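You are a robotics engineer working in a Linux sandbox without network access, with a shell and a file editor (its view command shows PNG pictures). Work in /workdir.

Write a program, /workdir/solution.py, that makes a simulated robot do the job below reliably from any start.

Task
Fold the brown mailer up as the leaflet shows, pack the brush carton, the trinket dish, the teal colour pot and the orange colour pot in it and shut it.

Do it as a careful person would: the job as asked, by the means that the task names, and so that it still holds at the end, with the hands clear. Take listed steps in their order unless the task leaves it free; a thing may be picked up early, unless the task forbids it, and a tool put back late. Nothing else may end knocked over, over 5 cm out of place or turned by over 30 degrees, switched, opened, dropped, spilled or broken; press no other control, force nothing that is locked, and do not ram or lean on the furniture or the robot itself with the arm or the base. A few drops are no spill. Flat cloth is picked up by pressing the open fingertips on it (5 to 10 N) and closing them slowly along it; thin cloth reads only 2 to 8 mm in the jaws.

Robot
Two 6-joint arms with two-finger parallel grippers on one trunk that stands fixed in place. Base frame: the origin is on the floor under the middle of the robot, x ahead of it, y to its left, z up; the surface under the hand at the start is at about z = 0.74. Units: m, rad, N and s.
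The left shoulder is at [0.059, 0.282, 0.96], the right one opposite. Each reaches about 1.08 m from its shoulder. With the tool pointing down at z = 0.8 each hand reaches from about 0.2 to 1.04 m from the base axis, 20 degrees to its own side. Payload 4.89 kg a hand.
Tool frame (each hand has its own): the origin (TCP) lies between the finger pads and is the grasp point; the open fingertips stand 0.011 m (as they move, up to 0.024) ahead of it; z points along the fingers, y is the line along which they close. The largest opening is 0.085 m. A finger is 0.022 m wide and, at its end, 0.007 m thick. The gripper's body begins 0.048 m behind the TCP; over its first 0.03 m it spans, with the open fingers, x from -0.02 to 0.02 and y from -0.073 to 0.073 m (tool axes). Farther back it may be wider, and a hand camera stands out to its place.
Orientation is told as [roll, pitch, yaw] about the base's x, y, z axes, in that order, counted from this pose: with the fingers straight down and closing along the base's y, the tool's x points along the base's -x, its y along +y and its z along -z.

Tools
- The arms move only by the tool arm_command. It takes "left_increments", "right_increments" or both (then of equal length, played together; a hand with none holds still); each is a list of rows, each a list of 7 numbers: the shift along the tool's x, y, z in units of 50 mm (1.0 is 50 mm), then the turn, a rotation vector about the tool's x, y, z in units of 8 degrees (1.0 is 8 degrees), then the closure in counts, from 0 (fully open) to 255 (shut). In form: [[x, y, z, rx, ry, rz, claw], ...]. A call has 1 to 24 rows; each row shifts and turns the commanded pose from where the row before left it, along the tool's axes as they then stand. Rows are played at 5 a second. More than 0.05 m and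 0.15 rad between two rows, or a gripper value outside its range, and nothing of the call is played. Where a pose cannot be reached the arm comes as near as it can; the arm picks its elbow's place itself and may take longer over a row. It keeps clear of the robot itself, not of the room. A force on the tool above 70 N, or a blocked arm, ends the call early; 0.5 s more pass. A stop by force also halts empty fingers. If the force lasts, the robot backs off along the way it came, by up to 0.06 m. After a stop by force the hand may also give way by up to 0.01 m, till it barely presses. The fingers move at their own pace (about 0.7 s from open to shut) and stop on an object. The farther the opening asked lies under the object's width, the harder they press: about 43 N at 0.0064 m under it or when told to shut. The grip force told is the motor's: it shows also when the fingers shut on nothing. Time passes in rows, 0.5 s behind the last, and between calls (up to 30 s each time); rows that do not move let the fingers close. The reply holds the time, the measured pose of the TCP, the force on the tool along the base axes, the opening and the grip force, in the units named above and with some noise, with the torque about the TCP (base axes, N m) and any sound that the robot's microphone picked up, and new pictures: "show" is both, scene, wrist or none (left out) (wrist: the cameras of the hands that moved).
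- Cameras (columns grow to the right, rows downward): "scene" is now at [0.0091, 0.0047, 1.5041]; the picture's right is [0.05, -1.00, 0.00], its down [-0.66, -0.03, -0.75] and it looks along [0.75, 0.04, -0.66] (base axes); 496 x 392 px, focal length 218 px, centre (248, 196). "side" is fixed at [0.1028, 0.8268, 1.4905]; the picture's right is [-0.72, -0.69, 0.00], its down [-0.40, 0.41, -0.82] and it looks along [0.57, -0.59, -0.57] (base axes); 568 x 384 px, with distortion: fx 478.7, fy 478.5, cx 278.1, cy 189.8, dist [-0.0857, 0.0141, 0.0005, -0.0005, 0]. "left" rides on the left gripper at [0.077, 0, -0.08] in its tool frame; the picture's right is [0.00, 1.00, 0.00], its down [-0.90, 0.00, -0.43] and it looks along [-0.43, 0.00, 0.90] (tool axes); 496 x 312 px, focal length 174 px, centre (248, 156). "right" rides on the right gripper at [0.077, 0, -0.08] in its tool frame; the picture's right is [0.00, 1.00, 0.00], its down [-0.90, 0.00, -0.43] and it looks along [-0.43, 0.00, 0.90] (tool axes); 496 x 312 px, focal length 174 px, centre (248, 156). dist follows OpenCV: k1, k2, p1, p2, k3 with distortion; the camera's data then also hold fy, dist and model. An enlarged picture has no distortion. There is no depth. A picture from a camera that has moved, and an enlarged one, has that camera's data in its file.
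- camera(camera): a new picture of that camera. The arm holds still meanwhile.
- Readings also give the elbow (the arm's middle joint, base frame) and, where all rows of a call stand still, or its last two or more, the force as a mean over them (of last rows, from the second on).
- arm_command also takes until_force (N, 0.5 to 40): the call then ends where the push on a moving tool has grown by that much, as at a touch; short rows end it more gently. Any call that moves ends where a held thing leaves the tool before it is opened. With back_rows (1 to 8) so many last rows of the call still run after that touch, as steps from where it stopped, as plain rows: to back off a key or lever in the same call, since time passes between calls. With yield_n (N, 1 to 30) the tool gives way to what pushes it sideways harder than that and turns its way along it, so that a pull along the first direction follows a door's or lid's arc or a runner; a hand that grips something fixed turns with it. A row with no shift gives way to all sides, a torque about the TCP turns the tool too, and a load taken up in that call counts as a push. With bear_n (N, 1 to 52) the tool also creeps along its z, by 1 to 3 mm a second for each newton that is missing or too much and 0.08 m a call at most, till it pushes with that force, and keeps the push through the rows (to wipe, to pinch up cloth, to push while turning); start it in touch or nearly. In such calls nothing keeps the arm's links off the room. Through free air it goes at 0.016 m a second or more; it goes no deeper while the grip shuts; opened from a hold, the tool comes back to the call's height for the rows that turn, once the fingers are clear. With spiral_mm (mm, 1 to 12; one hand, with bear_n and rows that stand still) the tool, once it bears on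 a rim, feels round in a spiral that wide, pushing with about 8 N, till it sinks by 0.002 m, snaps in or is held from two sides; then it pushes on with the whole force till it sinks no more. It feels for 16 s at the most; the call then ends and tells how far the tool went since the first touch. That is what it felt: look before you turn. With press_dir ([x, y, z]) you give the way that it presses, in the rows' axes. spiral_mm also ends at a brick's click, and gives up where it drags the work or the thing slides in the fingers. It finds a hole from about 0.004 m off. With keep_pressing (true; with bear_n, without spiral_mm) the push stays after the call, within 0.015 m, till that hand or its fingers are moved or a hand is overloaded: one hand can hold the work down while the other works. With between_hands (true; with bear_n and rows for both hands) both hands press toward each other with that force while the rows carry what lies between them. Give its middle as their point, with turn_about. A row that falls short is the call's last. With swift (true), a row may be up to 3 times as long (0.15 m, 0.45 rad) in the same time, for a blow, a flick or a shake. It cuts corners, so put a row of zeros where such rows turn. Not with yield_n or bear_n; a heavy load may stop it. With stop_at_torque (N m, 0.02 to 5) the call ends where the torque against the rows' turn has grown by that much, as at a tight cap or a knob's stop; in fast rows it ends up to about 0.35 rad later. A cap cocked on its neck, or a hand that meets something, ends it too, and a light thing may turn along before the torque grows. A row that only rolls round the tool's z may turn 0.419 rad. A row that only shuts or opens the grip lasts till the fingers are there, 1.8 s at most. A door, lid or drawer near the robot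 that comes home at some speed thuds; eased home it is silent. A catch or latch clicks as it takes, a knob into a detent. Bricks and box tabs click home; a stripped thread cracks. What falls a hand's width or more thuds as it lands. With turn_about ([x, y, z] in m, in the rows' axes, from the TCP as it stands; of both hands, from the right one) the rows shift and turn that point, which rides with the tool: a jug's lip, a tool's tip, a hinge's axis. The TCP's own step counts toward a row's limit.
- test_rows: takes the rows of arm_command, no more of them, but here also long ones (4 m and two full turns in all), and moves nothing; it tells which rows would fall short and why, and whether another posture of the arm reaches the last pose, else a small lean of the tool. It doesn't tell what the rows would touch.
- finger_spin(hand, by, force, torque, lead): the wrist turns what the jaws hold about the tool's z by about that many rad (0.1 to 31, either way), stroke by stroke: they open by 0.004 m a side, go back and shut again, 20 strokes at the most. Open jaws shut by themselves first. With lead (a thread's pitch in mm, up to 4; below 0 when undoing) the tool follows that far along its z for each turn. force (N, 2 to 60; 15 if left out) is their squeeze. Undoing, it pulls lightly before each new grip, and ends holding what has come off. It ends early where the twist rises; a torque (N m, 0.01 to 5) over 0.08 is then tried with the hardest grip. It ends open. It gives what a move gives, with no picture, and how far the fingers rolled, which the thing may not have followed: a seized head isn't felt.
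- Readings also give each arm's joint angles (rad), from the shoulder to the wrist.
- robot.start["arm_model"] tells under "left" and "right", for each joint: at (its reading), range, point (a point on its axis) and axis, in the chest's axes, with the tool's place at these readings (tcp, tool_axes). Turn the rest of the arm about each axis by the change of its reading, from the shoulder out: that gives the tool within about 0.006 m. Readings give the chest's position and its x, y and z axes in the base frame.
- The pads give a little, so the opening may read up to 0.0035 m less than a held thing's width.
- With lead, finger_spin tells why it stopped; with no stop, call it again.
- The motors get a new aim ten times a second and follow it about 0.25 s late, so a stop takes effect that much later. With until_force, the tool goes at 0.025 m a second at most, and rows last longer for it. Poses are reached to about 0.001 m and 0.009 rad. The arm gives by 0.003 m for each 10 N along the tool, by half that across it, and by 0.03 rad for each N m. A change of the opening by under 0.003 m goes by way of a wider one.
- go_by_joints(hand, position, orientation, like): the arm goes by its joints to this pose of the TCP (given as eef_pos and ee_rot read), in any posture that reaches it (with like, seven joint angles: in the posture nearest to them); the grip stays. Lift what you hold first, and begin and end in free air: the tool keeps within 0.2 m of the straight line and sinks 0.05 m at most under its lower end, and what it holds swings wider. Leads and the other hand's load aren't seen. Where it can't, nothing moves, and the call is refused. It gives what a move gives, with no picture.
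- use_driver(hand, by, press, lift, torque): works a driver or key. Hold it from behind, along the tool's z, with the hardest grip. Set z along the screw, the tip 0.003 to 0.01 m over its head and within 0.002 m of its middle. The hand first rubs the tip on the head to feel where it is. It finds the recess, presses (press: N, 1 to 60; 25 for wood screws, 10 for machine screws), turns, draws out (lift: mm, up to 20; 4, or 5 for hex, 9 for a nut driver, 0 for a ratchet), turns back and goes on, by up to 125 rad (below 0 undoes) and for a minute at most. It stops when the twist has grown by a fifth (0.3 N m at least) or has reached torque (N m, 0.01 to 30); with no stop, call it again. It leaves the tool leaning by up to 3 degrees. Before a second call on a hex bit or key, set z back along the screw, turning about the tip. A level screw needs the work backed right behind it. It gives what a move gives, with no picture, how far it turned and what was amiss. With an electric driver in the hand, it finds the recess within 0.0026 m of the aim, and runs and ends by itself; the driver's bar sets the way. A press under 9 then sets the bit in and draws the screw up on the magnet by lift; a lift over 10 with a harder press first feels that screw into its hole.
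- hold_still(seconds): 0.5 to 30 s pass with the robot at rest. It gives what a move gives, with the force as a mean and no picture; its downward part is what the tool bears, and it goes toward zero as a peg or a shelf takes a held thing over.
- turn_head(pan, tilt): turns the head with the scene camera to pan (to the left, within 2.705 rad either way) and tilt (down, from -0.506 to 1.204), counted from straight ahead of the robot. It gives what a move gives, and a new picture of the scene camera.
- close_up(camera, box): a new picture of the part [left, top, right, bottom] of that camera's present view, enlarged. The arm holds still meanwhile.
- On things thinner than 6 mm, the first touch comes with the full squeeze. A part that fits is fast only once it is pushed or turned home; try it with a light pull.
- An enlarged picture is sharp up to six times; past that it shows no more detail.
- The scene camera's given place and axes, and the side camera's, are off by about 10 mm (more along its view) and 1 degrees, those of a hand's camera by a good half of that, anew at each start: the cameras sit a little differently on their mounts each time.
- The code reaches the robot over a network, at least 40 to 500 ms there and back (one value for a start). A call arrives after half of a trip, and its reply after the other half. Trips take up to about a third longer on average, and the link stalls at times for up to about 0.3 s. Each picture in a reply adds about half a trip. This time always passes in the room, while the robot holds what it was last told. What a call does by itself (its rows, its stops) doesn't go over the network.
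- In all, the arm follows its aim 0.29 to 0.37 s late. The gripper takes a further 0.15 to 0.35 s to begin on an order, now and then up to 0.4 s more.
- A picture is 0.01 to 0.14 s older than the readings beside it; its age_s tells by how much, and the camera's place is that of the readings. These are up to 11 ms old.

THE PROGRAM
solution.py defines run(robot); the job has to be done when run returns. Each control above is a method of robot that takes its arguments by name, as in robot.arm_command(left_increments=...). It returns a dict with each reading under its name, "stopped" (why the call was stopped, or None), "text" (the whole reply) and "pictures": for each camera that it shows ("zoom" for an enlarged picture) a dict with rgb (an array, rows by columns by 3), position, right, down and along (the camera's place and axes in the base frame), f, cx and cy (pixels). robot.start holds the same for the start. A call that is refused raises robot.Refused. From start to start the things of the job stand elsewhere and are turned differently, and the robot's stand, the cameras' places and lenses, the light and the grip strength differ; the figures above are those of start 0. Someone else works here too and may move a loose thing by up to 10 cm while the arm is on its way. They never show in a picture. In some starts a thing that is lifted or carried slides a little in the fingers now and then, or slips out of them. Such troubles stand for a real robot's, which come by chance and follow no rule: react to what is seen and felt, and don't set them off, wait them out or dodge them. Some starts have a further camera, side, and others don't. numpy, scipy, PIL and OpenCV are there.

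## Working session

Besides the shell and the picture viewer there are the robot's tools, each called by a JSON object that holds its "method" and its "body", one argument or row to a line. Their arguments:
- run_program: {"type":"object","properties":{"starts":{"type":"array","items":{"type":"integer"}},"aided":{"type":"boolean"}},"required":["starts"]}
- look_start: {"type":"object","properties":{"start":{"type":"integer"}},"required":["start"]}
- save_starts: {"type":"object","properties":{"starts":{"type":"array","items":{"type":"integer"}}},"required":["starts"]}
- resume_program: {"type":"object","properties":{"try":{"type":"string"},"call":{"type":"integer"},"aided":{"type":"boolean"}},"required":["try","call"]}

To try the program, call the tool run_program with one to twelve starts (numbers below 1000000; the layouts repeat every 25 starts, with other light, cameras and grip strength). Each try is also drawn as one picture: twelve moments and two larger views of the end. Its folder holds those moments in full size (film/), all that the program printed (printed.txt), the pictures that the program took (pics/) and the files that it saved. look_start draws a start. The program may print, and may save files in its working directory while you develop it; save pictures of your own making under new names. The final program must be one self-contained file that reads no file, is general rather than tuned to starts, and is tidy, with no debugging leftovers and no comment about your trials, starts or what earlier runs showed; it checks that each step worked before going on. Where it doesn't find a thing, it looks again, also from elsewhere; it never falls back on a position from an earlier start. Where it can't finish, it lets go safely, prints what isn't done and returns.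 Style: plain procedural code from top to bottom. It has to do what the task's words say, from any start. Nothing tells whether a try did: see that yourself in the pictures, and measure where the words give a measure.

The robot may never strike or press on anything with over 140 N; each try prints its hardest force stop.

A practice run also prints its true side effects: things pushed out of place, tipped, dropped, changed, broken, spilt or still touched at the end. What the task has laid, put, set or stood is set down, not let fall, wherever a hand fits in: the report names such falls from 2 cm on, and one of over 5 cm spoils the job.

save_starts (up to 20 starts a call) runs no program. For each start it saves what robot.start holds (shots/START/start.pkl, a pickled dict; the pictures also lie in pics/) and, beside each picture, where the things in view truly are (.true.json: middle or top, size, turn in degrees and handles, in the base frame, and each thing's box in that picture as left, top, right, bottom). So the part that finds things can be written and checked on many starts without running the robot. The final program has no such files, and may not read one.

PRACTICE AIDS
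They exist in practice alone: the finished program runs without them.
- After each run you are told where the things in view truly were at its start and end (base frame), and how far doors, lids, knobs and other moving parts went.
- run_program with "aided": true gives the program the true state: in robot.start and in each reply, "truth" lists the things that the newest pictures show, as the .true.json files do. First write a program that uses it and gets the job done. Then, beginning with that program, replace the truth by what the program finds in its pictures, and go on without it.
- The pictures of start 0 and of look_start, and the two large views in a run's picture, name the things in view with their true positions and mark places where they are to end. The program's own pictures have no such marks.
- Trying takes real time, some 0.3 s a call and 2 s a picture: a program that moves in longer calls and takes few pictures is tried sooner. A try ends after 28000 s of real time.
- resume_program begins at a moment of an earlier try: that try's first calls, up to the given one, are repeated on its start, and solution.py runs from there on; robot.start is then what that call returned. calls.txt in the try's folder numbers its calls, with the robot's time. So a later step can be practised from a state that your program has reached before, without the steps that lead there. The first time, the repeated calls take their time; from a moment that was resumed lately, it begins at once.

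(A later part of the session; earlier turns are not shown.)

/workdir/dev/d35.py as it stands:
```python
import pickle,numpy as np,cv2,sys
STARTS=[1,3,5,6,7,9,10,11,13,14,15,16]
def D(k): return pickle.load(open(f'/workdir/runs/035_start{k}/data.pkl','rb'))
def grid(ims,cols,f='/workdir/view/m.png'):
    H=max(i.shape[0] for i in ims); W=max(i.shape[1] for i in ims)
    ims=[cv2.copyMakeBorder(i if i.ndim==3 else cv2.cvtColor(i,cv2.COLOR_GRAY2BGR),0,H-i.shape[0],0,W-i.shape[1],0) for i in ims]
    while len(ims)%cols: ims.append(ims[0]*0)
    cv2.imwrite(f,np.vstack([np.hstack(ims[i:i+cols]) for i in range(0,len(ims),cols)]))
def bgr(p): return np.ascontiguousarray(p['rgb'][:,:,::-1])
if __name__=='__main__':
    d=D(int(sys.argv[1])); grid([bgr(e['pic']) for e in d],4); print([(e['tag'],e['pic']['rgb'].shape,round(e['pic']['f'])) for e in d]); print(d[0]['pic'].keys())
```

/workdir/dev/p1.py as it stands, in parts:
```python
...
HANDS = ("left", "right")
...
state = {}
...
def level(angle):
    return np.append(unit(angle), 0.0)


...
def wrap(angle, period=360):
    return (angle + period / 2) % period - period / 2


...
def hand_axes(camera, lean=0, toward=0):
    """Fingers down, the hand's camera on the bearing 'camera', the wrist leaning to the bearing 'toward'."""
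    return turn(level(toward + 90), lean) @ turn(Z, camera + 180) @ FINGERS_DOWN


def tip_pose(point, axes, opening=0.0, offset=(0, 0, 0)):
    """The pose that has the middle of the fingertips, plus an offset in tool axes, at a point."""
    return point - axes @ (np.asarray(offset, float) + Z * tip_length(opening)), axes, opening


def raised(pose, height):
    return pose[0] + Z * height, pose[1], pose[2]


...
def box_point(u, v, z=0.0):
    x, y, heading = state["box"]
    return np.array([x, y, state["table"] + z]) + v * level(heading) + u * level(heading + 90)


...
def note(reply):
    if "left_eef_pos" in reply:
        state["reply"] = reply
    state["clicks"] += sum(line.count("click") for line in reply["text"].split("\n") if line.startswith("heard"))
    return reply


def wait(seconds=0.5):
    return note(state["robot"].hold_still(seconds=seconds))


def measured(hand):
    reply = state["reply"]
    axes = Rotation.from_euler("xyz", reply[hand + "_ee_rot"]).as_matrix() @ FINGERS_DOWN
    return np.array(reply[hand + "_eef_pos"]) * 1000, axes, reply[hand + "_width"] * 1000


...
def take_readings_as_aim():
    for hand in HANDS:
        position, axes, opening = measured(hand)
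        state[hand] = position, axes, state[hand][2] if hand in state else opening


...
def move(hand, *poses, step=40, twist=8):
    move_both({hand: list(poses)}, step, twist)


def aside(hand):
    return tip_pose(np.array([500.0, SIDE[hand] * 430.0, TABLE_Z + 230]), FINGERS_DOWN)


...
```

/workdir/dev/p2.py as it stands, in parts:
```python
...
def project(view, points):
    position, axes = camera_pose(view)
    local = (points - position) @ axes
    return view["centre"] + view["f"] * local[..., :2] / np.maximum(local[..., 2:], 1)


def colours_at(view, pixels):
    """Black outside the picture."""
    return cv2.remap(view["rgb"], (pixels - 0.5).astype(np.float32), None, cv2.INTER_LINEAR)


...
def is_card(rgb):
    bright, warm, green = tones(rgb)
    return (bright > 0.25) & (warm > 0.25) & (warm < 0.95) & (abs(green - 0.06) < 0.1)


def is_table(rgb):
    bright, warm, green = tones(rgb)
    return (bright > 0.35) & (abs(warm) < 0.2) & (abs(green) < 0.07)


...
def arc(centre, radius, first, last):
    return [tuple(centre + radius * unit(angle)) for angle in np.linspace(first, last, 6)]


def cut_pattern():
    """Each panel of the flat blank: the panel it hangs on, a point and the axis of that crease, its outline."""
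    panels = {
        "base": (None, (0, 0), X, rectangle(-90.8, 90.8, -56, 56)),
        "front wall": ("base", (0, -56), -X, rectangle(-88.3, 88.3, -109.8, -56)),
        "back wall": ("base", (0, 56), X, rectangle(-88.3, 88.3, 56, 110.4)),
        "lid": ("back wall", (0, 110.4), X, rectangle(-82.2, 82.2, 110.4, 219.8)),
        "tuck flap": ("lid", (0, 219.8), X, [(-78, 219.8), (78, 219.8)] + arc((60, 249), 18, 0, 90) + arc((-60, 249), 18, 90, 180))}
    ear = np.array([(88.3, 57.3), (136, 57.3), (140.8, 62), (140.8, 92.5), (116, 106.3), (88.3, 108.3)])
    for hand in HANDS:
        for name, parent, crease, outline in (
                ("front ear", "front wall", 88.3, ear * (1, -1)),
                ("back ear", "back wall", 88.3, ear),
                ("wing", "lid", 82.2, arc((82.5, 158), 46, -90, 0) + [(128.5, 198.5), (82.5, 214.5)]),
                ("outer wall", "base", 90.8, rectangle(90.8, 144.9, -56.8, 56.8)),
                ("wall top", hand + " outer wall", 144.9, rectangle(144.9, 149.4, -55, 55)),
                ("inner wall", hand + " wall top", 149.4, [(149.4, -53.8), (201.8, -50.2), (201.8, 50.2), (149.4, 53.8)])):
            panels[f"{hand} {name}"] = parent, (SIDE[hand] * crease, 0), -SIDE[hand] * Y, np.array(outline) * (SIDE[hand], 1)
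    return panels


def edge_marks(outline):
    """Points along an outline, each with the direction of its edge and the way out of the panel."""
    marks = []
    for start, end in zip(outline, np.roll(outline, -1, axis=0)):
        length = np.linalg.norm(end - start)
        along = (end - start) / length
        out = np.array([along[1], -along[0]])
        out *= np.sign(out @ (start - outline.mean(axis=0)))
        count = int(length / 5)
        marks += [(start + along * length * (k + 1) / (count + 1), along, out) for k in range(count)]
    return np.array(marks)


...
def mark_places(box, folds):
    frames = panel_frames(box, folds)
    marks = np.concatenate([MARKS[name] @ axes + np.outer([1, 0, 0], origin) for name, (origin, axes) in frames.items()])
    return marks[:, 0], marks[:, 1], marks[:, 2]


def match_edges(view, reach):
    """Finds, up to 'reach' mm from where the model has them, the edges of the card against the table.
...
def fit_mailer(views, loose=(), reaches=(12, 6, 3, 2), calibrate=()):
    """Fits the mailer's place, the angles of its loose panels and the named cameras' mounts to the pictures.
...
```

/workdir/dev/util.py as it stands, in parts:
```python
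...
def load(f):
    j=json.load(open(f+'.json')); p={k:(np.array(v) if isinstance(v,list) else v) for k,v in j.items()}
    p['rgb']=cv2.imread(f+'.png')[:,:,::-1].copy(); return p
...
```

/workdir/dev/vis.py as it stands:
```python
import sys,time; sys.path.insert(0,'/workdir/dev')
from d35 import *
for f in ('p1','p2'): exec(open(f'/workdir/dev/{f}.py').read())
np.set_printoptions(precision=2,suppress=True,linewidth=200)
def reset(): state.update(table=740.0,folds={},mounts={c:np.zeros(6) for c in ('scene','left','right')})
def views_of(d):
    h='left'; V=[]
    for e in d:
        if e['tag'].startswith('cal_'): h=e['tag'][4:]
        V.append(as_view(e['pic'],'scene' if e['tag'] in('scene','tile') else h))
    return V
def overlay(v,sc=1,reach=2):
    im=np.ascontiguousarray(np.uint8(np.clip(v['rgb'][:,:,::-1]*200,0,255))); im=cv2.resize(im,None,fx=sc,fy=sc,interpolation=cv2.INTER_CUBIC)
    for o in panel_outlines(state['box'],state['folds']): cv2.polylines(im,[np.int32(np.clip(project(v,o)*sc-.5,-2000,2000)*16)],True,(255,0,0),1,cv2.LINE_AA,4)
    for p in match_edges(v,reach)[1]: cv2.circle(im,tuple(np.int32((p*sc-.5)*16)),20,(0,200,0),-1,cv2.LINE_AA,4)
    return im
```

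View /workdir/view/m.png

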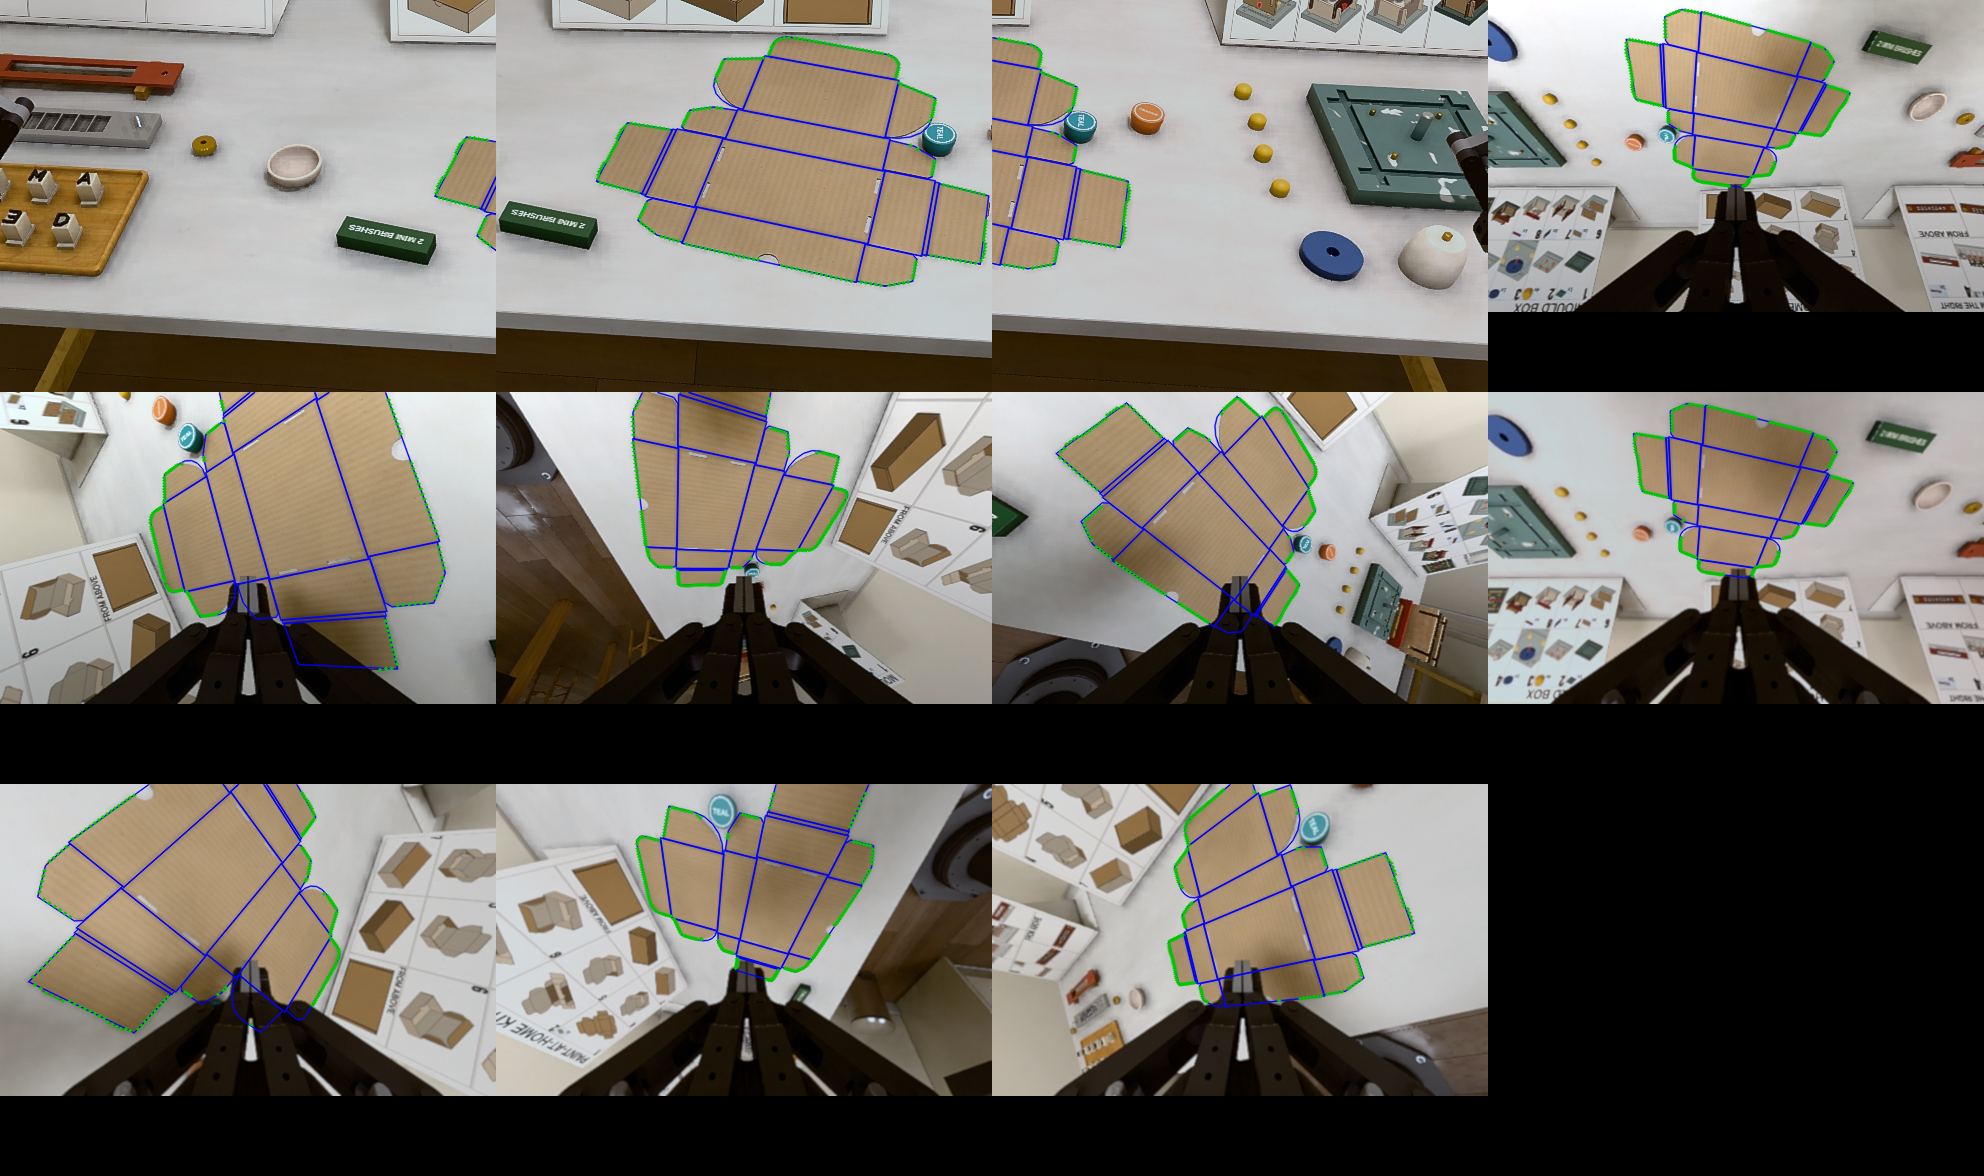

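```bash
cd /workdir; cat > dev/t5.py <<'EOF'
exec(open('/workdir/dev/vis.py').read())
C=pickle.load(open('/workdir/dev/cal35.pkl','rb'))
acc=0;n=0; us=np.arange(-215,215,0.33); vs=np.arange(280,-125,-0.33)
for k in STARTS:
    reset(); d=D(k); V=views_of(d); state['box'],state['mounts']=C[k]
    U,Vv=np.meshgrid(us,vs); P=box_point(0,0,1)+U[...,None]*level(state['box'][2]+90)+Vv[...,None]*level(state['box'][2])
    s=f"{k}:"
    for v in V[2:3]+V[4:8]+V[10:14]:
        m,px,nr,N=match_edges(v,3); e=((project(v,mark_places(state['box'],{})[0][m])-px)*nr).sum(1)
        s+=f" {np.median(e):.2f}/{np.median(abs(e-np.median(e)))*1.48:.2f}"
        rgb=colours_at(v,project(v,P)); ok=(is_card(rgb)|is_table(rgb)|(rgb.mean(-1)>0.4))
        dist=np.linalg.norm(P-v['position'],axis=-1); w=ok*(v['f']/dist)**3
        acc=acc+w[...,None]*rgb/np.maximum(rgb[...,:2].mean(-1,keepdims=True),.2); n=n+w
    print(s)
im=acc/(n[...,None]+1e-9); g=np.uint8(np.clip((im[...,2]-0.6)/0.42,0,1)*255); np.save('/workdir/dev/avg.npy',im)
g=cv2.cvtColor(g,cv2.COLOR_GRAY2BGR)
for p in PANELS.values():
    o=np.array(p[3]); cv2.polylines(g,[np.int32(np.c_[(o[:,0]+215)/.33,(280-o[:,1])/.33]*16)],True,(0,0,255),1,cv2.LINE_AA,4)
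cv2.imwrite('/workdir/view/m.png',g)
EOF
python dev/t5.py
```

```text
1: 0.02/0.26 -0.04/0.42 0.15/0.59 0.04/0.50 0.20/0.53 -0.06/0.35 -0.16/0.45 0.01/0.38 -0.12/0.37
3: 0.02/0.21 0.12/0.21 -0.03/0.33 -0.01/0.20 0.01/0.23 -0.01/0.37 -0.03/0.24 -0.08/0.20 0.05/0.20
5: 0.05/0.32 0.01/0.39 0.10/0.37 0.09/0.23 0.09/0.34 0.05/0.31 0.02/0.20 0.14/0.43 0.09/0.25
6: 0.05/0.36 0.01/0.48 0.05/0.57 -0.01/0.27 -0.18/0.64 0.04/0.49 -0.04/0.49 -0.00/0.25 0.00/0.42
7: 0.05/0.25 -0.05/0.23 0.02/0.19 0.16/0.24 0.01/0.21 0.03/0.27 0.05/0.24 0.00/0.26 0.10/0.26
9: 0.06/0.26 0.01/0.20 -0.04/0.32 -0.03/0.25 0.05/0.46 -0.01/0.27 -0.05/0.31 0.07/0.25 0.08/0.34
10: 0.01/0.34 0.09/0.46 -0.30/0.50 0.02/0.49 -0.21/0.78 0.19/0.59 0.16/0.65 0.15/0.57 0.33/0.57
11: 0.04/0.37 0.02/0.22 0.20/0.66 0.08/0.35 0.20/0.44 0.09/0.26 0.19/0.42 0.13/0.24 0.19/0.26
13: -0.00/0.34 0.07/0.44 -0.05/0.67 0.05/0.41 -0.02/0.36 0.02/0.28 0.18/0.37 -0.02/0.29 0.11/0.38
14: 0.03/0.24 0.08/0.24 -0.01/0.34 0.05/0.20 0.12/0.31 0.05/0.27 -0.14/0.34 0.01/0.27 0.02/0.25
15: 0.05/0.31 -0.03/0.24 -0.12/0.38 -0.01/0.24 -0.06/0.30 -0.01/0.28 0.05/0.32 -0.04/0.30 0.03/0.29
16: 0.04/0.32 -0.09/0.49 -0.20/0.45 0.12/0.31 0.03/0.59 0.18/0.42 0.07/0.78 0.14/0.41 0.29/0.65
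```

View /workdir/view/m.png

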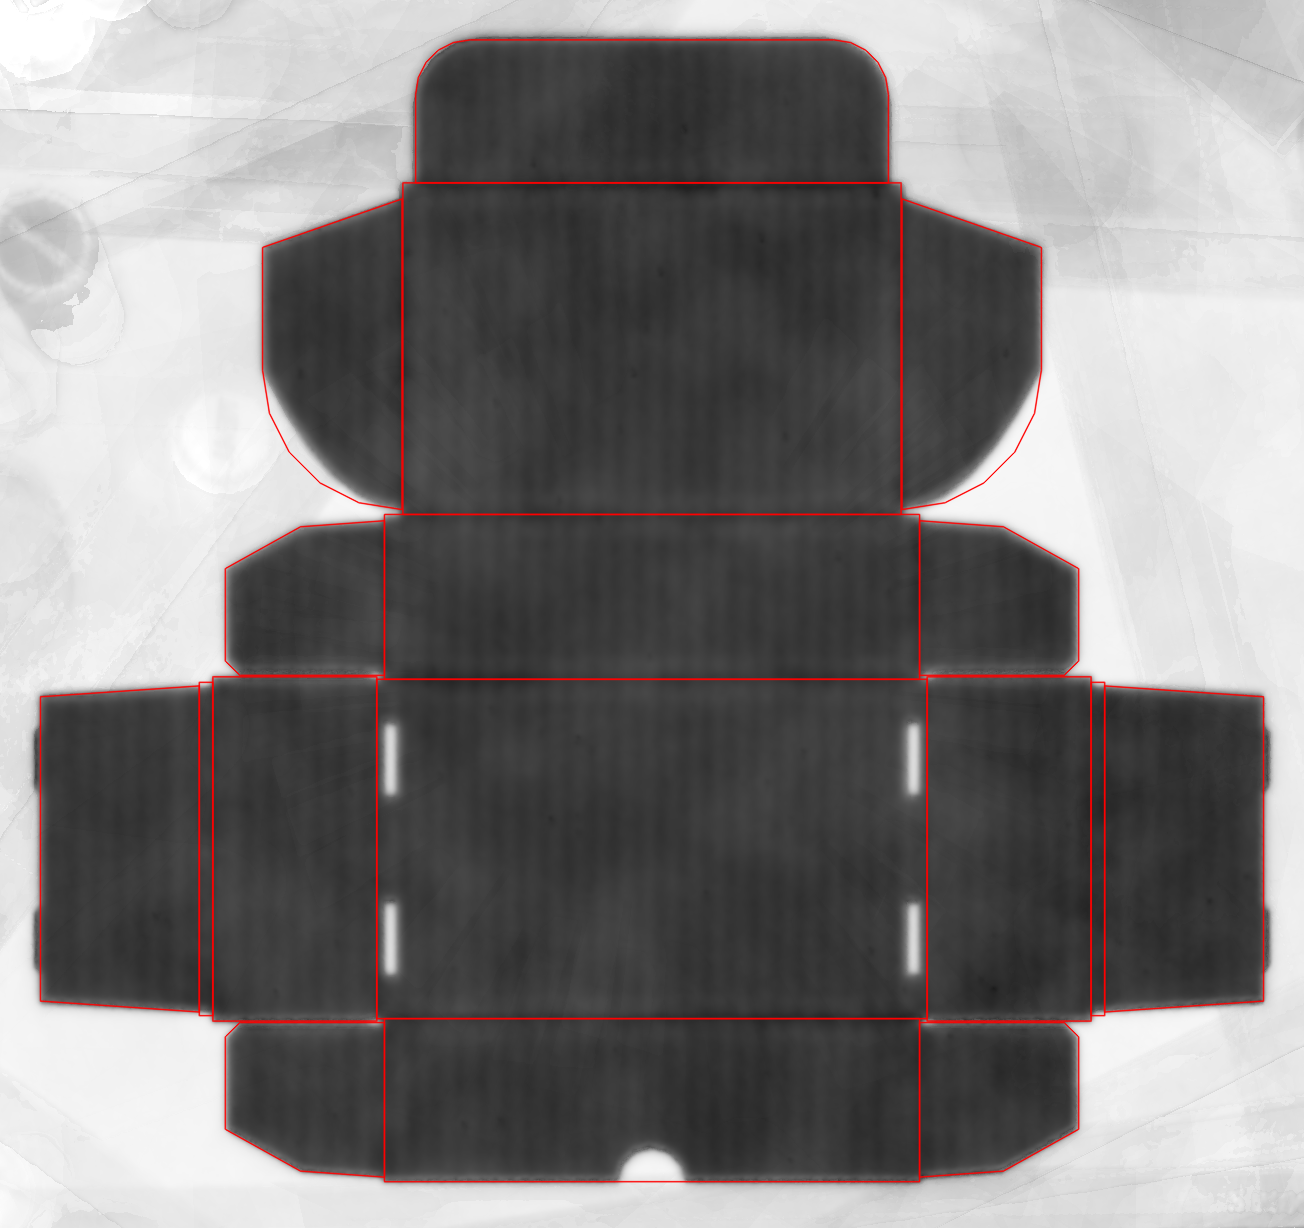

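```bash
cd /workdir; python - <<'EOF'
import numpy as np
im=np.load('dev/avg.npy')[...,2]; us=np.arange(-215,215,0.33); vs=np.arange(280,-125,-0.33)
for v in (113,114,116,118,121,125,130,135,140,145,150,154,158,162):
    r=im[np.argmin(abs(vs-v))]; o=[]
    for s in (1,-1):
        m=(us*s>84)&(us*s<135); u=us[m]*s; x=r[m]; i=np.argsort(u); u,x=u[i],x[i]; j=np.argmax(x>0.845); o.append(round(u[j],1))
    print(v,o,end='; ')
EOF
```

```text
113 [np.float64(88.3), np.float64(88.3)]; 114 [np.float64(91.2), np.float64(91.2)]; 116 [np.float64(95.5), np.float64(95.2)]; 118 [np.float64(98.5), np.float64(98.5)]; 121 [np.float64(102.1), np.float64(102.5)]; 125 [np.float64(106.4), np.float64(106.8)]; 130 [np.float64(110.7), np.float64(111.0)]; 135 [np.float64(115.0), np.float64(115.0)]; 140 [np.float64(118.3), np.float64(118.6)]; 145 [np.float64(121.3), np.float64(121.6)]; 150 [np.float64(124.2), np.float64(124.6)]; 154 [np.float64(126.2), np.float64(126.6)]; 158 [np.float64(128.2), np.float64(128.5)]; 162 [np.float64(128.5), np.float64(128.9)]; 
```

```bash
cd /workdir; python - <<'EOF'
s=open('dev/p2.py').read()
s=s.replace('''    for hand in HANDS:
        for name, parent, crease, outline in (''','''    wing = [(82.2, 112), (91, 114), (98.5, 118), (106.5, 125), (118.4, 140), (128.5, 158), (128.5, 198.5), (82.2, 214.5)]
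    inner = [(149.4, 53.8), (201.8, 50.2), (201.8, 40), (203.5, 40), (203.5, 20), (201.8, 20)]
    for hand in HANDS:
        for name, parent, crease, outline in (''')
s=s.replace('''arc((82.5, 158), 46, -90, 0) + [(128.5, 198.5), (82.5, 214.5)])''','wing)')
s=s.replace('''[(149.4, -53.8), (201.8, -50.2), (201.8, 50.2), (149.4, 53.8)])):''','''inner + [(u, -v) for u, v in inner[::-1]])):''')
s=s.replace("np.array(marks)\n","np.array(marks).reshape(-1, 3, 2)\n")
open('dev/p2.py','w').write(s)
EOF
cat > dev/t6.py <<'EOF'
exec(open('/workdir/dev/vis.py').read())
from scipy.optimize import least_squares
C=pickle.load(open('/workdir/dev/cal35.pkl','rb'))
cams=('scene','left','right')
for k in STARTS:
    reset(); d=D(k); V=views_of(d); state['box'],state['mounts']=C[k]; V=V[1:8]+V[10:14]
    m=[t for t in d[0]['truth'] if t['name']=='brown mailer'][0]; T=np.r_[np.array(m['centre'][:2])*1000,m['yaw']+90]
    fit_mailer(V,reaches=(4,3,3),calibrate=cams); M=[match_edges(v,4) for v in V]
    x0=np.r_[state['box'],*[state['mounts'][c] for c in cams]]; s=f"{k}"
    for mode in ('none','f','fk','fkc','z'):
        def res(x):
            state['box']=x[:3]; state['mounts']=dict(zip(cams,x[3:21].reshape(3,6))); E=dict(zip(cams,x[21:33].reshape(3,4))); state['table']=740+x[33]*(mode=='z')
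            pts=mark_places(state['box'],{})[0]; r=[]
            for v,(mk,px,nr,_) in zip(V,M):
                e=E[v['camera']]*[('f' in mode),('k' in mode),('c' in mode),('c' in mode)]*(v['camera']!='scene'); q=(project(v,pts[mk])-v['centre'])/v['f']
                q=q*(1+e[0]/100+e[1]/100*(q**2).sum(1,keepdims=True))*v['f']+v['centre']+e[2:]
                r.append(((q-px)*nr).sum(1))
            return np.r_[np.concatenate(r),x[3:21]/np.tile([5,5,7,.6,.6,.6],3)*.3,x[21:]/10]
        o=least_squares(res,np.r_[x0,np.zeros(13)],loss='soft_l1',f_scale=0.4); e=o.x[:3]-T; e[2]=wrap(e[2])
        s+=f" |{mode} {np.median(abs(o.fun[:-31]))*1.48:.2f} {e.round(1)}"
        if mode=='fkc': s+=f" {o.x[25:33].round(1)}"
        if mode=='z': s+=f" {o.x[33]:.1f}"
    print(s)
EOF
python dev/t6.py
```

```text
1 |none 0.38 [ 0.2  1.1 -0.4] |f 0.38 [ 0.2  0.9 -0.3] |fk 0.38 [ 0.1  0.9 -0.3] |fkc 0.38 [ 0.1  0.9 -0.3] [ 0.5  1.4  0.  -0.4  1.1  1.1 -0.   0. ] |z 0.37 [-0.   1.2 -0.5] 0.8
3 |none 0.25 [-1.  -0.5 -0.1] |f 0.25 [-1.  -0.5 -0.2] |fk 0.25 [-1.1 -0.5 -0.1] |fkc 0.25 [-1.1 -0.5 -0.2] [ 1.   2.3  0.1 -1.7  1.   1.4  0.2 -1.1] |z 0.26 [-1.4 -0.5 -0.2] 1.0
5 |none 0.31 [0.8 0.2 0.2] |f 0.27 [1.  0.2 0.2] |fk 0.27 [0.9 0.3 0.1] |fkc 0.27 [0.9 0.2 0.1] [-0.1  1.   0.2 -0.8 -0.6  0.3 -0.4 -0.5] |z 0.29 [1.3 0.2 0.2] -1.3
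6 |none 0.41 [-1.  -0.2  0.3] |f 0.39 [-1.2 -0.2  0.2] |fk 0.36 [-1.3 -0.2  0.2] |fkc 0.35 [-1.3 -0.3  0.2] [ 1.6  2.  -0.1 -1.   0.4  0.9  0.6 -0.6] |z 0.38 [-1.4 -0.3  0.3] 1.0
7 |none 0.24 [ 0.5  0.3 -0.2] |f 0.24 [ 0.6  0.3 -0.2] |fk 0.25 [ 0.6  0.3 -0.2] |fkc 0.24 [ 0.6  0.3 -0.2] [-0.6  0.8  0.2 -1.  -0.6  1.5 -0.5 -1.4] |z 0.22 [ 1.   0.3 -0.2] -1.2
9 |none 0.29 [-0.1  0.5 -0.7] |f 0.29 [-0.1  0.5 -0.7] |fk 0.29 [-0.1  0.4 -0.7] |fkc 0.27 [-0.1  0.4 -0.7] [ 0.6  0.4 -0.7  0.2  0.9  1.5  0.6 -0.4] |z 0.29 [-0.6  0.3 -0.6] 1.3
10 |none 0.50 [ 0.1 -1.9  0.2] |f 0.42 [ 0.3 -1.4  0. ] |fk 0.42 [ 0.3 -1.4  0. ] |fkc 0.39 [ 0.4 -1.5  0.1] [ 0.9  1.   0.1 -0.8 -0.9  1.1  0.3 -1.8] |z 0.48 [ 0.4 -1.9  0.2] -0.9
11 |none 0.39 [-0.7  0.7 -0.1] |f 0.31 [-0.4  0.8 -0.2] |fk 0.30 [-0.4  0.8 -0.2] |fkc 0.29 [-0.3  0.7 -0.2] [ 0.3  1.7  0.1 -1.4 -1.3  0.8  0.  -0.4] |z 0.26 [ 0.   0.7 -0.1] -2.0
13 |none 0.33 [-0.4 -0.8  0.4] |f 0.33 [-0.4 -0.8  0.4] |fk 0.32 [-0.4 -0.6  0.5] |fkc 0.31 [-0.3 -0.6  0.5] [ 0.3  1.   0.6 -0.4 -0.2  1.  -0.3 -0.9] |z 0.34 [-0.3 -0.8  0.4] -0.4
14 |none 0.24 [-0.   1.3 -1. ] |f 0.24 [-0.   1.2 -1. ] |fk 0.24 [-0.   1.2 -1. ] |fkc 0.25 [-0.   1.1 -1. ] [-0.2  0.6  0.  -0.9  1.4  1.6  0.4 -0.8] |z 0.25 [-0.2  1.3 -1. ] 0.3
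15 |none 0.26 [-0.8 -0.5  0.7] |f 0.25 [-0.9 -0.4  0.7] |fk 0.26 [-0.9 -0.4  0.7] |fkc 0.25 [-0.9 -0.4  0.7] [ 1.6  1.8 -0.3 -0.9  0.4  0.6  0.3 -0.6] |z 0.27 [-1.2 -0.4  0.7] 0.9
16 |none 0.44 [ 1.  -1.2  0.4] |f 0.42 [ 1.3 -0.9  0.3] |fk 0.41 [ 1.3 -0.8  0.3] |fkc 0.40 [ 1.3 -0.9  0.3] [ 0.2  0.9  0.3 -0.4 -0.4  1.3 -0.2 -1.3] |z 0.41 [ 1.7 -1.2  0.3] -1.9
```

```bash
cd /workdir; cat > dev/t7.py <<'EOF'
exec(open('/workdir/dev/vis.py').read())
from scipy.optimize import least_squares
C=pickle.load(open('/workdir/dev/cal35.pkl','rb'))
cams=('scene','left','right')
Mc=np.stack([[0,1,0],[-0.90,0,-0.43],[-0.43,0,0.90]],1); Mc=Rotation.from_matrix(Mc).as_matrix()
for k in (10,14,16):
    reset(); d=D(k); V=views_of(d); state['box'],state['mounts']=C[k]
    fit_mailer(V[1:8]+V[10:14],reaches=(4,3,3),calibrate=cams)
    for i in (4,5,6,7,10,11,12,13):
        v=V[i]; e=d[i]; mk,px,nr,_=match_edges(v,4); pts=mark_places(state['box'],{})[0][mk]; m0=state['mounts'][v['camera']].copy()
        def res(x):
            state['mounts'][v['camera']]=m0+x; return ((project(v,pts)-px)*nr).sum(1)
        o=least_squares(res,np.zeros(6),loss='soft_l1',f_scale=.4); state['mounts'][v['camera']]=m0
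        p,R,_=e['pose']; pm,Rm,_=e['meas']
        rv=lambda A:np.degrees(Rotation.from_matrix(A).as_rotvec())
        print(k,i,f"{np.median(abs(o.fun))*1.48:.2f}",o.x.round(1),'| meas-cmd',((pm-p)@R).round(1),rv(R.T@Rm).round(2),'| pic-cmd',((v['position']-p)@R-[77,0,-80]).round(1),rv(R.T@v['axes']@Mc.T).round(2),e['pic']['age_s'])
EOF
python dev/t7.py
```

```text
10 4 0.20 [-2.1 -0.3 -0.5  0.   0.3  0.2] | meas-cmd [ 0.1 -1.5 -0. ] [-0.08 -0.18  0.11] | pic-cmd [-0.6 -2.5  0.1] [-0.1  -0.08  0.05] 0.036
10 5 0.17 [ 1.4  0.1 -0.2  0.1 -0.1  0. ] | meas-cmd [ 2.  -1.4  1.2] [0.02 0.06 0.14] | pic-cmd [ 2.1 -2.1  1.6] [0.06 0.06 0.11] 0.023
10 6 0.22 [-2.6 -0.8  0.1 -0.2  0.2  0.2] | meas-cmd [-0.4  0.6  0.2] [ 0.04  0.01 -0.03] | pic-cmd [-1.5  1.4 -0. ] [ 0.01  0.15 -0.17] 0.028
10 7 0.27 [-2.1  1.3  0.3  0.   0.3  0.1] | meas-cmd [-0.4  0.3 -0.9] [0.17 0.02 0.16] | pic-cmd [-0.5  2.3 -0.3] [ 0.24 -0.03  0.07] 0.017
10 10 0.21 [-2.4  1.9 -0.2  0.1  0.3  0.3] | meas-cmd [ 1.6 -2.2  1. ] [ 0.17 -0.13  0.22] | pic-cmd [ 3.  -2.9  1.4] [ 0.21 -0.03  0.16] 0.032
10 11 0.19 [-0.9  3.8  0.2  0.7  0.2  0.3] | meas-cmd [-1.  -1.   0.4] [-0.06  0.16  0.04] | pic-cmd [-1.8 -2.3 -0.3] [0.02 0.24 0.05] 0.029
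10 12 0.21 [-5.1 -1.2 -1.4 -0.2  0.5  0.4] | meas-cmd [ 0.3  0.3 -0.1] [-0.01  0.15  0.11] | pic-cmd [ 1.1  1.4 -0.1] [-0.05  0.16  0.15] 0.034
10 13 0.25 [-0.1 -2.4 -1.1 -0.3 -0.2  0.2] | meas-cmd [-0.4  1.4  0.6] [-0.23 -0.09  0.09] | pic-cmd [-0.8  2.4  0.7] [-0.33  0.05 -0.1 ] 0.037
14 4 0.22 [ 1.   0.9 -0.1  0.1 -0.1  0.1] | meas-cmd [-0.7  2.4 -1.7] [-0.   -0.07 -0.  ] | pic-cmd [ 0.1  2.8 -2. ] [-0.06 -0.09  0.03] 0.031
14 5 0.22 [-1.5  2.5  0.2  0.3  0.2 -0. ] | meas-cmd [-0.7 -0.  -0.1] [-0.1  -0.03  0.2 ] | pic-cmd [ 0.2  0.7 -1. ] [-0.06  0.02  0.24] 0.032
14 6 0.17 [ 3.9 -0.8 -1.2 -0.  -0.4 -0.2] | meas-cmd [ 0.3  0.1 -0.1] [-0.03  0.3  -0.02] | pic-cmd [-0.2 -0.7 -1.4] [-0.08  0.33  0.03] 0.024
14 7 0.18 [ 1.1 -3.1 -1.5 -0.4 -0.2 -0.1] | meas-cmd [ 0.1  0.  -0.3] [ 0.09  0.26 -0.02] | pic-cmd [-0.7 -0.8 -1.5] [ 0.12  0.3  -0.03] 0.042
14 10 0.18 [ 0.2  0.1 -0.2  0.1 -0.1 -0.1] | meas-cmd [-0.3 -0.9 -1.1] [ 0.11  0.27 -0.  ] | pic-cmd [-1.2  0.1 -0.6] [0.07 0.27 0.05] 0.048
14 11 0.26 [-1.5 -0.9  0.  -0.2  0.2 -0.1] | meas-cmd [-0.7  0.1  0.5] [-0.02  0.16 -0.08] | pic-cmd [-0.2  0.7  1.8] [-0.06  0.16 -0.06] 0.053
14 12 0.23 [ 1.3 -1.3  0.1 -0.2 -0.1 -0.1] | meas-cmd [-0.  -0.4  0.6] [-0.31  0.03 -0.15] | pic-cmd [-1.4 -1.2  1.5] [-0.26  0.08  0.01] 0.031
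14 13 0.19 [ 0.6  1.   0.3  0.1 -0.1 -0.1] | meas-cmd [0.8 0.1 0.1] [-0.02  0.05 -0.11] | pic-cmd [ 0.1 -1.   1.2] [-0.02  0.14 -0.01] 0.045
16 4 0.26 [-3.1  0.8 -0.2  0.2  0.3  0.2] | meas-cmd [ 2.4 -0.1 -1.3] [-0.11  0.22  0.  ] | pic-cmd [ 0.9  0.2 -1.3] [-0.21  0.09  0.2 ] 0.02
16 5 0.19 [ 0.1  0.5 -0.4  0.3  0.   0. ] | meas-cmd [-0.2 -1.1 -2.3] [-0.17 -0.01  0.24] | pic-cmd [-1.  -2.4 -2.6] [-0.27  0.03  0.25] 0.023
16 6 0.22 [-1.2 -0.5 -0.5 -0.2  0.1  0.1] | meas-cmd [0.8 0.4 0.7] [ 0.14 -0.09 -0.11] | pic-cmd [1.1 1.8 0.3] [ 0.15 -0.01 -0.13] 0.02
16 7 0.25 [-2.   0.3 -0.1 -0.1  0.4  0.2] | meas-cmd [ 0.7  0.4 -0.4] [-0.17  0.1   0.02] | pic-cmd [ 1.9  0.8 -0.1] [-0.04  0.2   0.01] 0.033
16 10 0.21 [ 1.3  1.8 -0.7  0.2 -0.1  0. ] | meas-cmd [0.2 1.5 0.4] [-0.09  0.27  0.11] | pic-cmd [-0.9 -0.3  0.7] [-0.17  0.25  0.16] 0.041
16 11 0.16 [ 1.6  2.4  0.1  0.6 -0.1  0.2] | meas-cmd [ 0.2  0.  -1.7] [ 0.   -0.22  0.01] | pic-cmd [-1.4 -0.8 -1.9] [-0.14 -0.16 -0.02] 0.034
16 12 0.22 [-1.7  0.1 -0.7 -0.1  0.2  0.2] | meas-cmd [-0.3  0.1 -0.5] [-0.28  0.17 -0.06] | pic-cmd [ 1.5 -0.8 -0.5] [-0.26  0.11  0.06] 0.047
16 13 0.27 [ 0.6 -1.3 -0.5 -0.2 -0.3  0.1] | meas-cmd [-0.2 -0.3  0. ] [-0.21  0.06  0.13] | pic-cmd [0.9 0.9 0.6] [-0.11  0.    0.18] 0.043
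```

```bash
cd /workdir; cat > dev/t8.py <<'EOF'
exec(open('/workdir/dev/vis.py').read())
rv=lambda A:np.degrees(Rotation.from_matrix(A).as_rotvec())
for k in (10,16):
    reset(); d=D(k); V=views_of(d); M0=None
    for i in range(4,16):
        v=V[i]; e=d[i]; p,R,_=e['pose']; pm,Rm,_=e['meas']
        if i in(4,10): M0=Rm.T@v['axes']
        print(k,i,p.round(0),'meas-cmd',(pm-p).round(1),rv(Rm@R.T).round(2),'| pic in meas',((v['position']-pm)@Rm).round(1),rv(Rm.T@v['axes']@M0.T).round(2))
EOF
python dev/t8.py; cat runs/035_start10/pics/008_left.json | tr -d ' \n'; echo; python - <<'EOF'
import pickle
for n in (0,10,16):
    s=pickle.load(open(f'/workdir/shots/{n}/start.pkl','rb')); print([s[k] for k in('left_eef_pos','left_ee_rot','right_eef_pos','right_ee_rot')])
EOF
```

```text
10 4 [ 728.   33. 1015.] meas-cmd [-0.1 -1.5 -0. ] [ 0.11 -0.18 -0.08] | pic in meas [ 76.1  -1.  -80.1] [-0.  0.  0.]
10 5 [799. 129. 859.] meas-cmd [ 0.1 -2.7  0.3] [-0.03 -0.06 -0.14] | pic in meas [ 77.1  -0.9 -79.5] [ 0.06 -0.1   0.04]
10 6 [765.  99. 965.] meas-cmd [ 0.7 -0.5  0. ] [0.01 0.05 0.02] | pic in meas [ 76.    0.8 -80.2] [-0.01  0.04 -0.08]
10 7 [700.  72. 911.] meas-cmd [-0.6 -0.3  0.7] [ 0.22  0.05 -0.06] | pic in meas [ 76.9   1.5 -79.4] [ 0.09 -0.16 -0.03]
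10 8 [773. 344. 830.] meas-cmd [ 0.5 -2.1  1.2] [-0.23  0.11 -0.06] | pic in meas [ 76.3  -0.9 -80.4] [ 0.01 -0.13  0.14]
10 9 [873. 377. 831.] meas-cmd [ 1.  -2.3  0.1] [-0.11  0.03 -0.24] | pic in meas [ 76.4  -1.1 -80.2] [-0.01 -0.08 -0.04]
10 10 [ 728.   33. 1015.] meas-cmd [-1.3 -2.2 -1.4] [-0.11 -0.13 -0.26] | pic in meas [ 78.2  -1.2 -79.8] [ 0.  0. -0.]
10 11 [799. -63. 859.] meas-cmd [-0.1 -0.9 -1.1] [0.16 0.05 0.02] | pic in meas [ 76.4  -1.3 -80.4] [ 0.05 -0.02  0.07]
10 12 [765. -32. 965.] meas-cmd [-0.3 -0.3 -0.1] [-0.12  0.04 -0.14] | pic in meas [ 78.    0.9 -79.8] [-0.07 -0.09  0.1 ]
10 13 [700.  -5. 911.] meas-cmd [-0.6 -0.8 -1.3] [-0.07  0.23 -0.11] | pic in meas [ 76.4   1.1 -80. ] [-0.13  0.04 -0.13]
10 14 [1027. -131.  828.] meas-cmd [0.4 0.2 0.8] [0.09 0.01 0.07] | pic in meas [ 78.3  -1.2 -79.9] [-0.01 -0.01  0.01]
10 15 [ 721. -253.  831.] meas-cmd [ 0.9  0.1 -0.2] [-0.06 -0.    0.29] | pic in meas [ 77.5  -1.  -79. ] [ 0.   -0.03  0.05]
16 4 [ 675.  -82. 1015.] meas-cmd [-2.6 -0.1  0.6] [0.11 0.22 0.03] | pic in meas [ 75.8   0.5 -79.8] [-0.  0. -0.]
16 5 [746.  14. 859.] meas-cmd [0.5 0.9 2.3] [ 0.16 -0.01 -0.25] | pic in meas [ 76.1  -1.4 -80.4] [-0.    0.17 -0.18]
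16 6 [711. -16. 965.] meas-cmd [ 0.5  0.6 -0.8] [-0.1   0.16  0.05] | pic in meas [ 77.2   1.4 -80.5] [ 0.1   0.2  -0.22]
16 7 [647. -43. 911.] meas-cmd [0.5 0.2 0.7] [-0.07 -0.19 -0.03] | pic in meas [ 78.3   0.7 -79.5] [ 0.22  0.23 -0.2 ]
16 8 [694. 261. 830.] meas-cmd [1.4 1.4 0.8] [-0.11  0.   -0.11] | pic in meas [ 75.8   0.2 -80.7] [-0.05  0.2  -0.2 ]
16 9 [909. 156. 830.] meas-cmd [-0.1 -0.5  1.2] [-0.    0.15  0.  ] | pic in meas [ 75.4   0.4 -79.5] [ 0.08  0.21 -0.2 ]
16 10 [ 675.  -82. 1015.] meas-cmd [-0.1  1.5 -0.4] [ 0.11  0.27 -0.09] | pic in meas [ 76.2  -1.8 -79.3] [-0.  0. -0.]
16 11 [ 746. -178.  859.] meas-cmd [-0.4 -0.8  1.5] [-0.17 -0.09 -0.11] | pic in meas [ 75.1  -0.8 -80.4] [-0.06  0.08 -0.08]
16 12 [ 711. -148.  965.] meas-cmd [-0.2  0.1  0.5] [-0.19  0.26  0.1 ] | pic in meas [ 78.9  -0.4 -79.7] [ 0.11 -0.03  0.07]
16 13 [ 647. -121.  911.] meas-cmd [-0.   0.4  0. ] [-0.11  0.11 -0.2 ] | pic in meas [ 78.3   1.3 -79.3] [ 0.19 -0.03  0.01]
16 14 [ 971. -249.  829.] meas-cmd [ 0.8  1.6 -0.5] [ 0.   -0.11  0.11] | pic in meas [ 76.6  -1.1 -79.4] [ 0.04  0.1  -0.  ]
16 15 [ 851. -302.  831.] meas-cmd [ 1.1 -2.   0.7] [-0.11 -0.23  0.29] | pic in meas [ 76.3  -1.8 -78.8] [-0.01  0.12 -0.02]
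{"position":[0.6336,0.0309,1.0724],"right":[0.0004,1.0,0.0019],"down":[0.7591,-0.0015,0.651],"along":[0.651,0.0012,-0.7591],"f":174.5,"cx":248.0,"cy":156.0,"age_s":0.036}
[[0.7104, 0.2834, 1.012], [0.0, 0.0, 0.0], [0.6487, -0.2203, 1.063], [0.0, 0.0, 0.0]]
[[0.5595, 0.2844, 1.0542], [0.0, 0.0, 0.0], [0.5261, -0.1936, 0.9835], [0.0, 0.0, 0.0]]
[[0.6368, 0.2634, 0.9939], [0.0, 0.0, 0.0], [0.5609, -0.2611, 1.0787], [0.0, 0.0, 0.0]]
```

```bash
cd /workdir; cat dev/p1.py dev/p2.py > solution.py; cat >> solution.py <<'EOF'

def run(robot):
    np.set_printoptions(precision=1,suppress=True,linewidth=200)
    state.update(robot=robot,clicks=0,table=740.); note(robot.start); take_readings_as_aim()
    h="left"; move("right",aside("right"))
    A=tip_pose(np.array([700.,100,900]),hand_axes(235,35,110)); B=tip_pose(np.array([600.,300,1000]),hand_axes(180)); C=tip_pose(np.array([800.,0,1000]),hand_axes(120))
    def rep(tag):
        p,R,_=state[h]; s=tag
        for k in range(3):
            s+=f" m{measured(h)[0]-p}"
            c=robot.camera(camera=h)["pictures"][h]; s+=f" p{c['position']*1000-p-R@[77,0,-80]}"
            wait(0.5)
        print(s)
    move(h,B); rep("B"); move(h,A); rep("A"); move(h,C); rep("C"); move(h,A); rep("A")
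    move(h,raised(A,-5)); rep("A-5"); move(h,raised(A,-20),step=5); rep("A-20"); move(h,B); rep("B")
EOF
```

```text
(no output)
```

{"method": "run_program", "body": {
  "starts": [10]
}}

```text
start 10: the program ran to its end; ended at 53 s after 50 calls; force stops 0; side effects: none; picture: runs/036_start10/film.png
truly, at the start (base frame, m): brown mailer middle [0.758, 0.024, 0.741], turned -81.0 degrees; brush carton middle [0.773, 0.344, 0.749], turned 72.0 degrees; brown mailer inside top [0.762, 0.024, 0.742], turned -81.0 degrees; trinket dish middle [0.874, 0.377, 0.75], turned -134.0 degrees; colour pot middle [1.034, -0.131, 0.75], turned 56.0 degrees; colour pot middle [0.721, -0.253, 0.75], turned -22.0 degrees; brown mailer right front ear middle [0.695, -0.1, 0.741], turned to -0.0 degrees (shut 90.0, open 0.0); brown mailer front wall middle [0.676, 0.011, 0.741], turned to 0.0 degrees (shut 90.0, open 0.0); brown mailer right inner wall middle [0.785, -0.15, 0.741], turned to 0.0 degrees (shut 90.0, open 0.0); brown mailer right wall top middle [0.781, -0.122, 0.741], turned to 0.0 degrees (shut 90.0, open 0.0); brown mailer right outer wall middle [0.776, -0.093, 0.741], turned to 0.0 degrees (shut 90.0, open 0.0); brown mailer left front ear middle [0.661, 0.123, 0.741], turned to -0.0 degrees (shut 90.0, open 0.0); brown mailer left inner wall middle [0.731, 0.198, 0.741], turned to 0.0 degrees (shut 90.0, open 0.0); brown mailer left wall top middle [0.736, 0.169, 0.741], turned to 0.0 degrees (shut 90.0, open 0.0); pouring collar middle [0.74, -0.4, 0.746], turned -90.0 degrees; brown mailer left outer wall middle [0.74, 0.14, 0.741], turned to -0.0 degrees (shut 90.0, open 0.0)
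truly, at the end (base frame, m): brown mailer middle [0.758, 0.024, 0.741], turned -81.0 degrees; brush carton middle [0.773, 0.344, 0.749], turned 72.0 degrees; brown mailer inside top [0.762, 0.024, 0.742], turned -81.0 degrees; trinket dish middle [0.874, 0.377, 0.75], turned -134.0 degrees; colour pot middle [1.034, -0.131, 0.75], turned 56.0 degrees; colour pot middle [0.721, -0.253, 0.75], turned -22.0 degrees; brown mailer left inner wall middle [0.731, 0.198, 0.741], turned to 0.0 degrees (shut 90.0, open 0.0); plaster cup model middle [0.735, -0.495, 0.766], turned -90.0 degrees; brown mailer left front ear middle [0.661, 0.123, 0.741], turned to -0.0 degrees (shut 90.0, open 0.0); brown mailer left wall top middle [0.736, 0.169, 0.741], turned to 0.0 degrees (shut 90.0, open 0.0); pouring collar middle [0.74, -0.4, 0.746], turned -90.0 degrees; brown mailer left outer wall middle [0.74, 0.14, 0.741], turned to -0.0 degrees (shut 90.0, open 0.0); foot ring middle [0.74, -0.58, 0.745], turned -90.0 degrees; brown mailer left back ear middle [0.822, 0.148, 0.741], turned to 0.0 degrees (shut 90.0, open 0.0); letter d block middle [0.73, 0.555, 0.76], turned 94.0 degrees; brown mailer front wall middle [0.676, 0.011, 0.741], turned to 0.0 degrees (shut 90.0, open 0.0)
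truly, parts that move: brown mailer right front ear turns from 90 (shut) to 0 (open) degrees: -0 at the start, -0 to -0 on the way, -0 at the end; brown mailer front wall turns from 90 (shut) to 0 (open) degrees: 0 at the start, 0 to 0 on the way, 0 at the end; brown mailer right inner wall turns from 90 (shut) to 0 (open) degrees: 0 at the start, 0 to 0 on the way, 0 at the end; brown mailer right wall top turns from 90 (shut) to 0 (open) degrees: 0 at the start, 0 to 0 on the way, 0 at the end; brown mailer right outer wall turns from 90 (shut) to 0 (open) degrees: 0 at the start, 0 to 0 on the way, 0 at the end; brown mailer left front ear turns from 90 (shut) to 0 (open) degrees: -0 at the start, -0 to -0 on the way, -0 at the end; brown mailer left inner wall turns from 90 (shut) to 0 (open) degrees: 0 at the start, 0 to 0 on the way, 0 at the end; brown mailer left wall top turns from 90 (shut) to 0 (open) degrees: 0 at the start, 0 to 0 on the way, 0 at the end
B m[-0.2 -0.9 -0.5] p[ 0.5 -1.8  0. ] m[-0.3 -0.9 -0.5] p[ 0.5 -1.7  0. ] m[-0.3 -0.9 -0.5] p[ 0.5 -1.7  0. ]
A m[-2.4 -0.6 -0.4] p[-1.  -1.3  0.3] m[-2.4 -0.4 -0.5] p[-1.1 -1.2  0.3] m[-2.4 -0.4 -0.5] p[-1.1 -1.2  0.3]
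C m[-1.4  0.9 -0.1] p[-0.9  0.   0. ] m[-1.4  0.9 -0.2] p[-0.9  0.   0. ] m[-1.4  0.9 -0.2] p[-0.9  0.  -0.1]
A m[0.2 0.  1.8] p[ 1.3 -0.5  2.4] m[0.3 0.  1.7] p[ 1.4 -0.5  2.3] m[0.3 0.  1.7] p[ 1.4 -0.5  2.3]
A-5 m[-0.3  0.3  1.1] p[ 1.  -0.8  1.9] m[-0.1  0.3  1.2] p[ 1.  -0.7  1.8] m[-0.1  0.3  1.1] p[ 1.  -0.8  1.8]
A-20 m[-0.5  0.3  0.8] p[ 0.6 -0.5  1.3] m[-0.4  0.3  0.7] p[ 0.7 -0.5  1.4] m[-0.4  0.3  0.7] p[ 0.7 -0.5  1.4]
B m[-1.  -1.   1.1] p[-0.3 -2.1  1.5] m[-1.  -1.1  1. ] p[-0.3 -2.2  1.5] m[-1.  -1.1  1. ] p[-0.3 -2.2  1.5]
```

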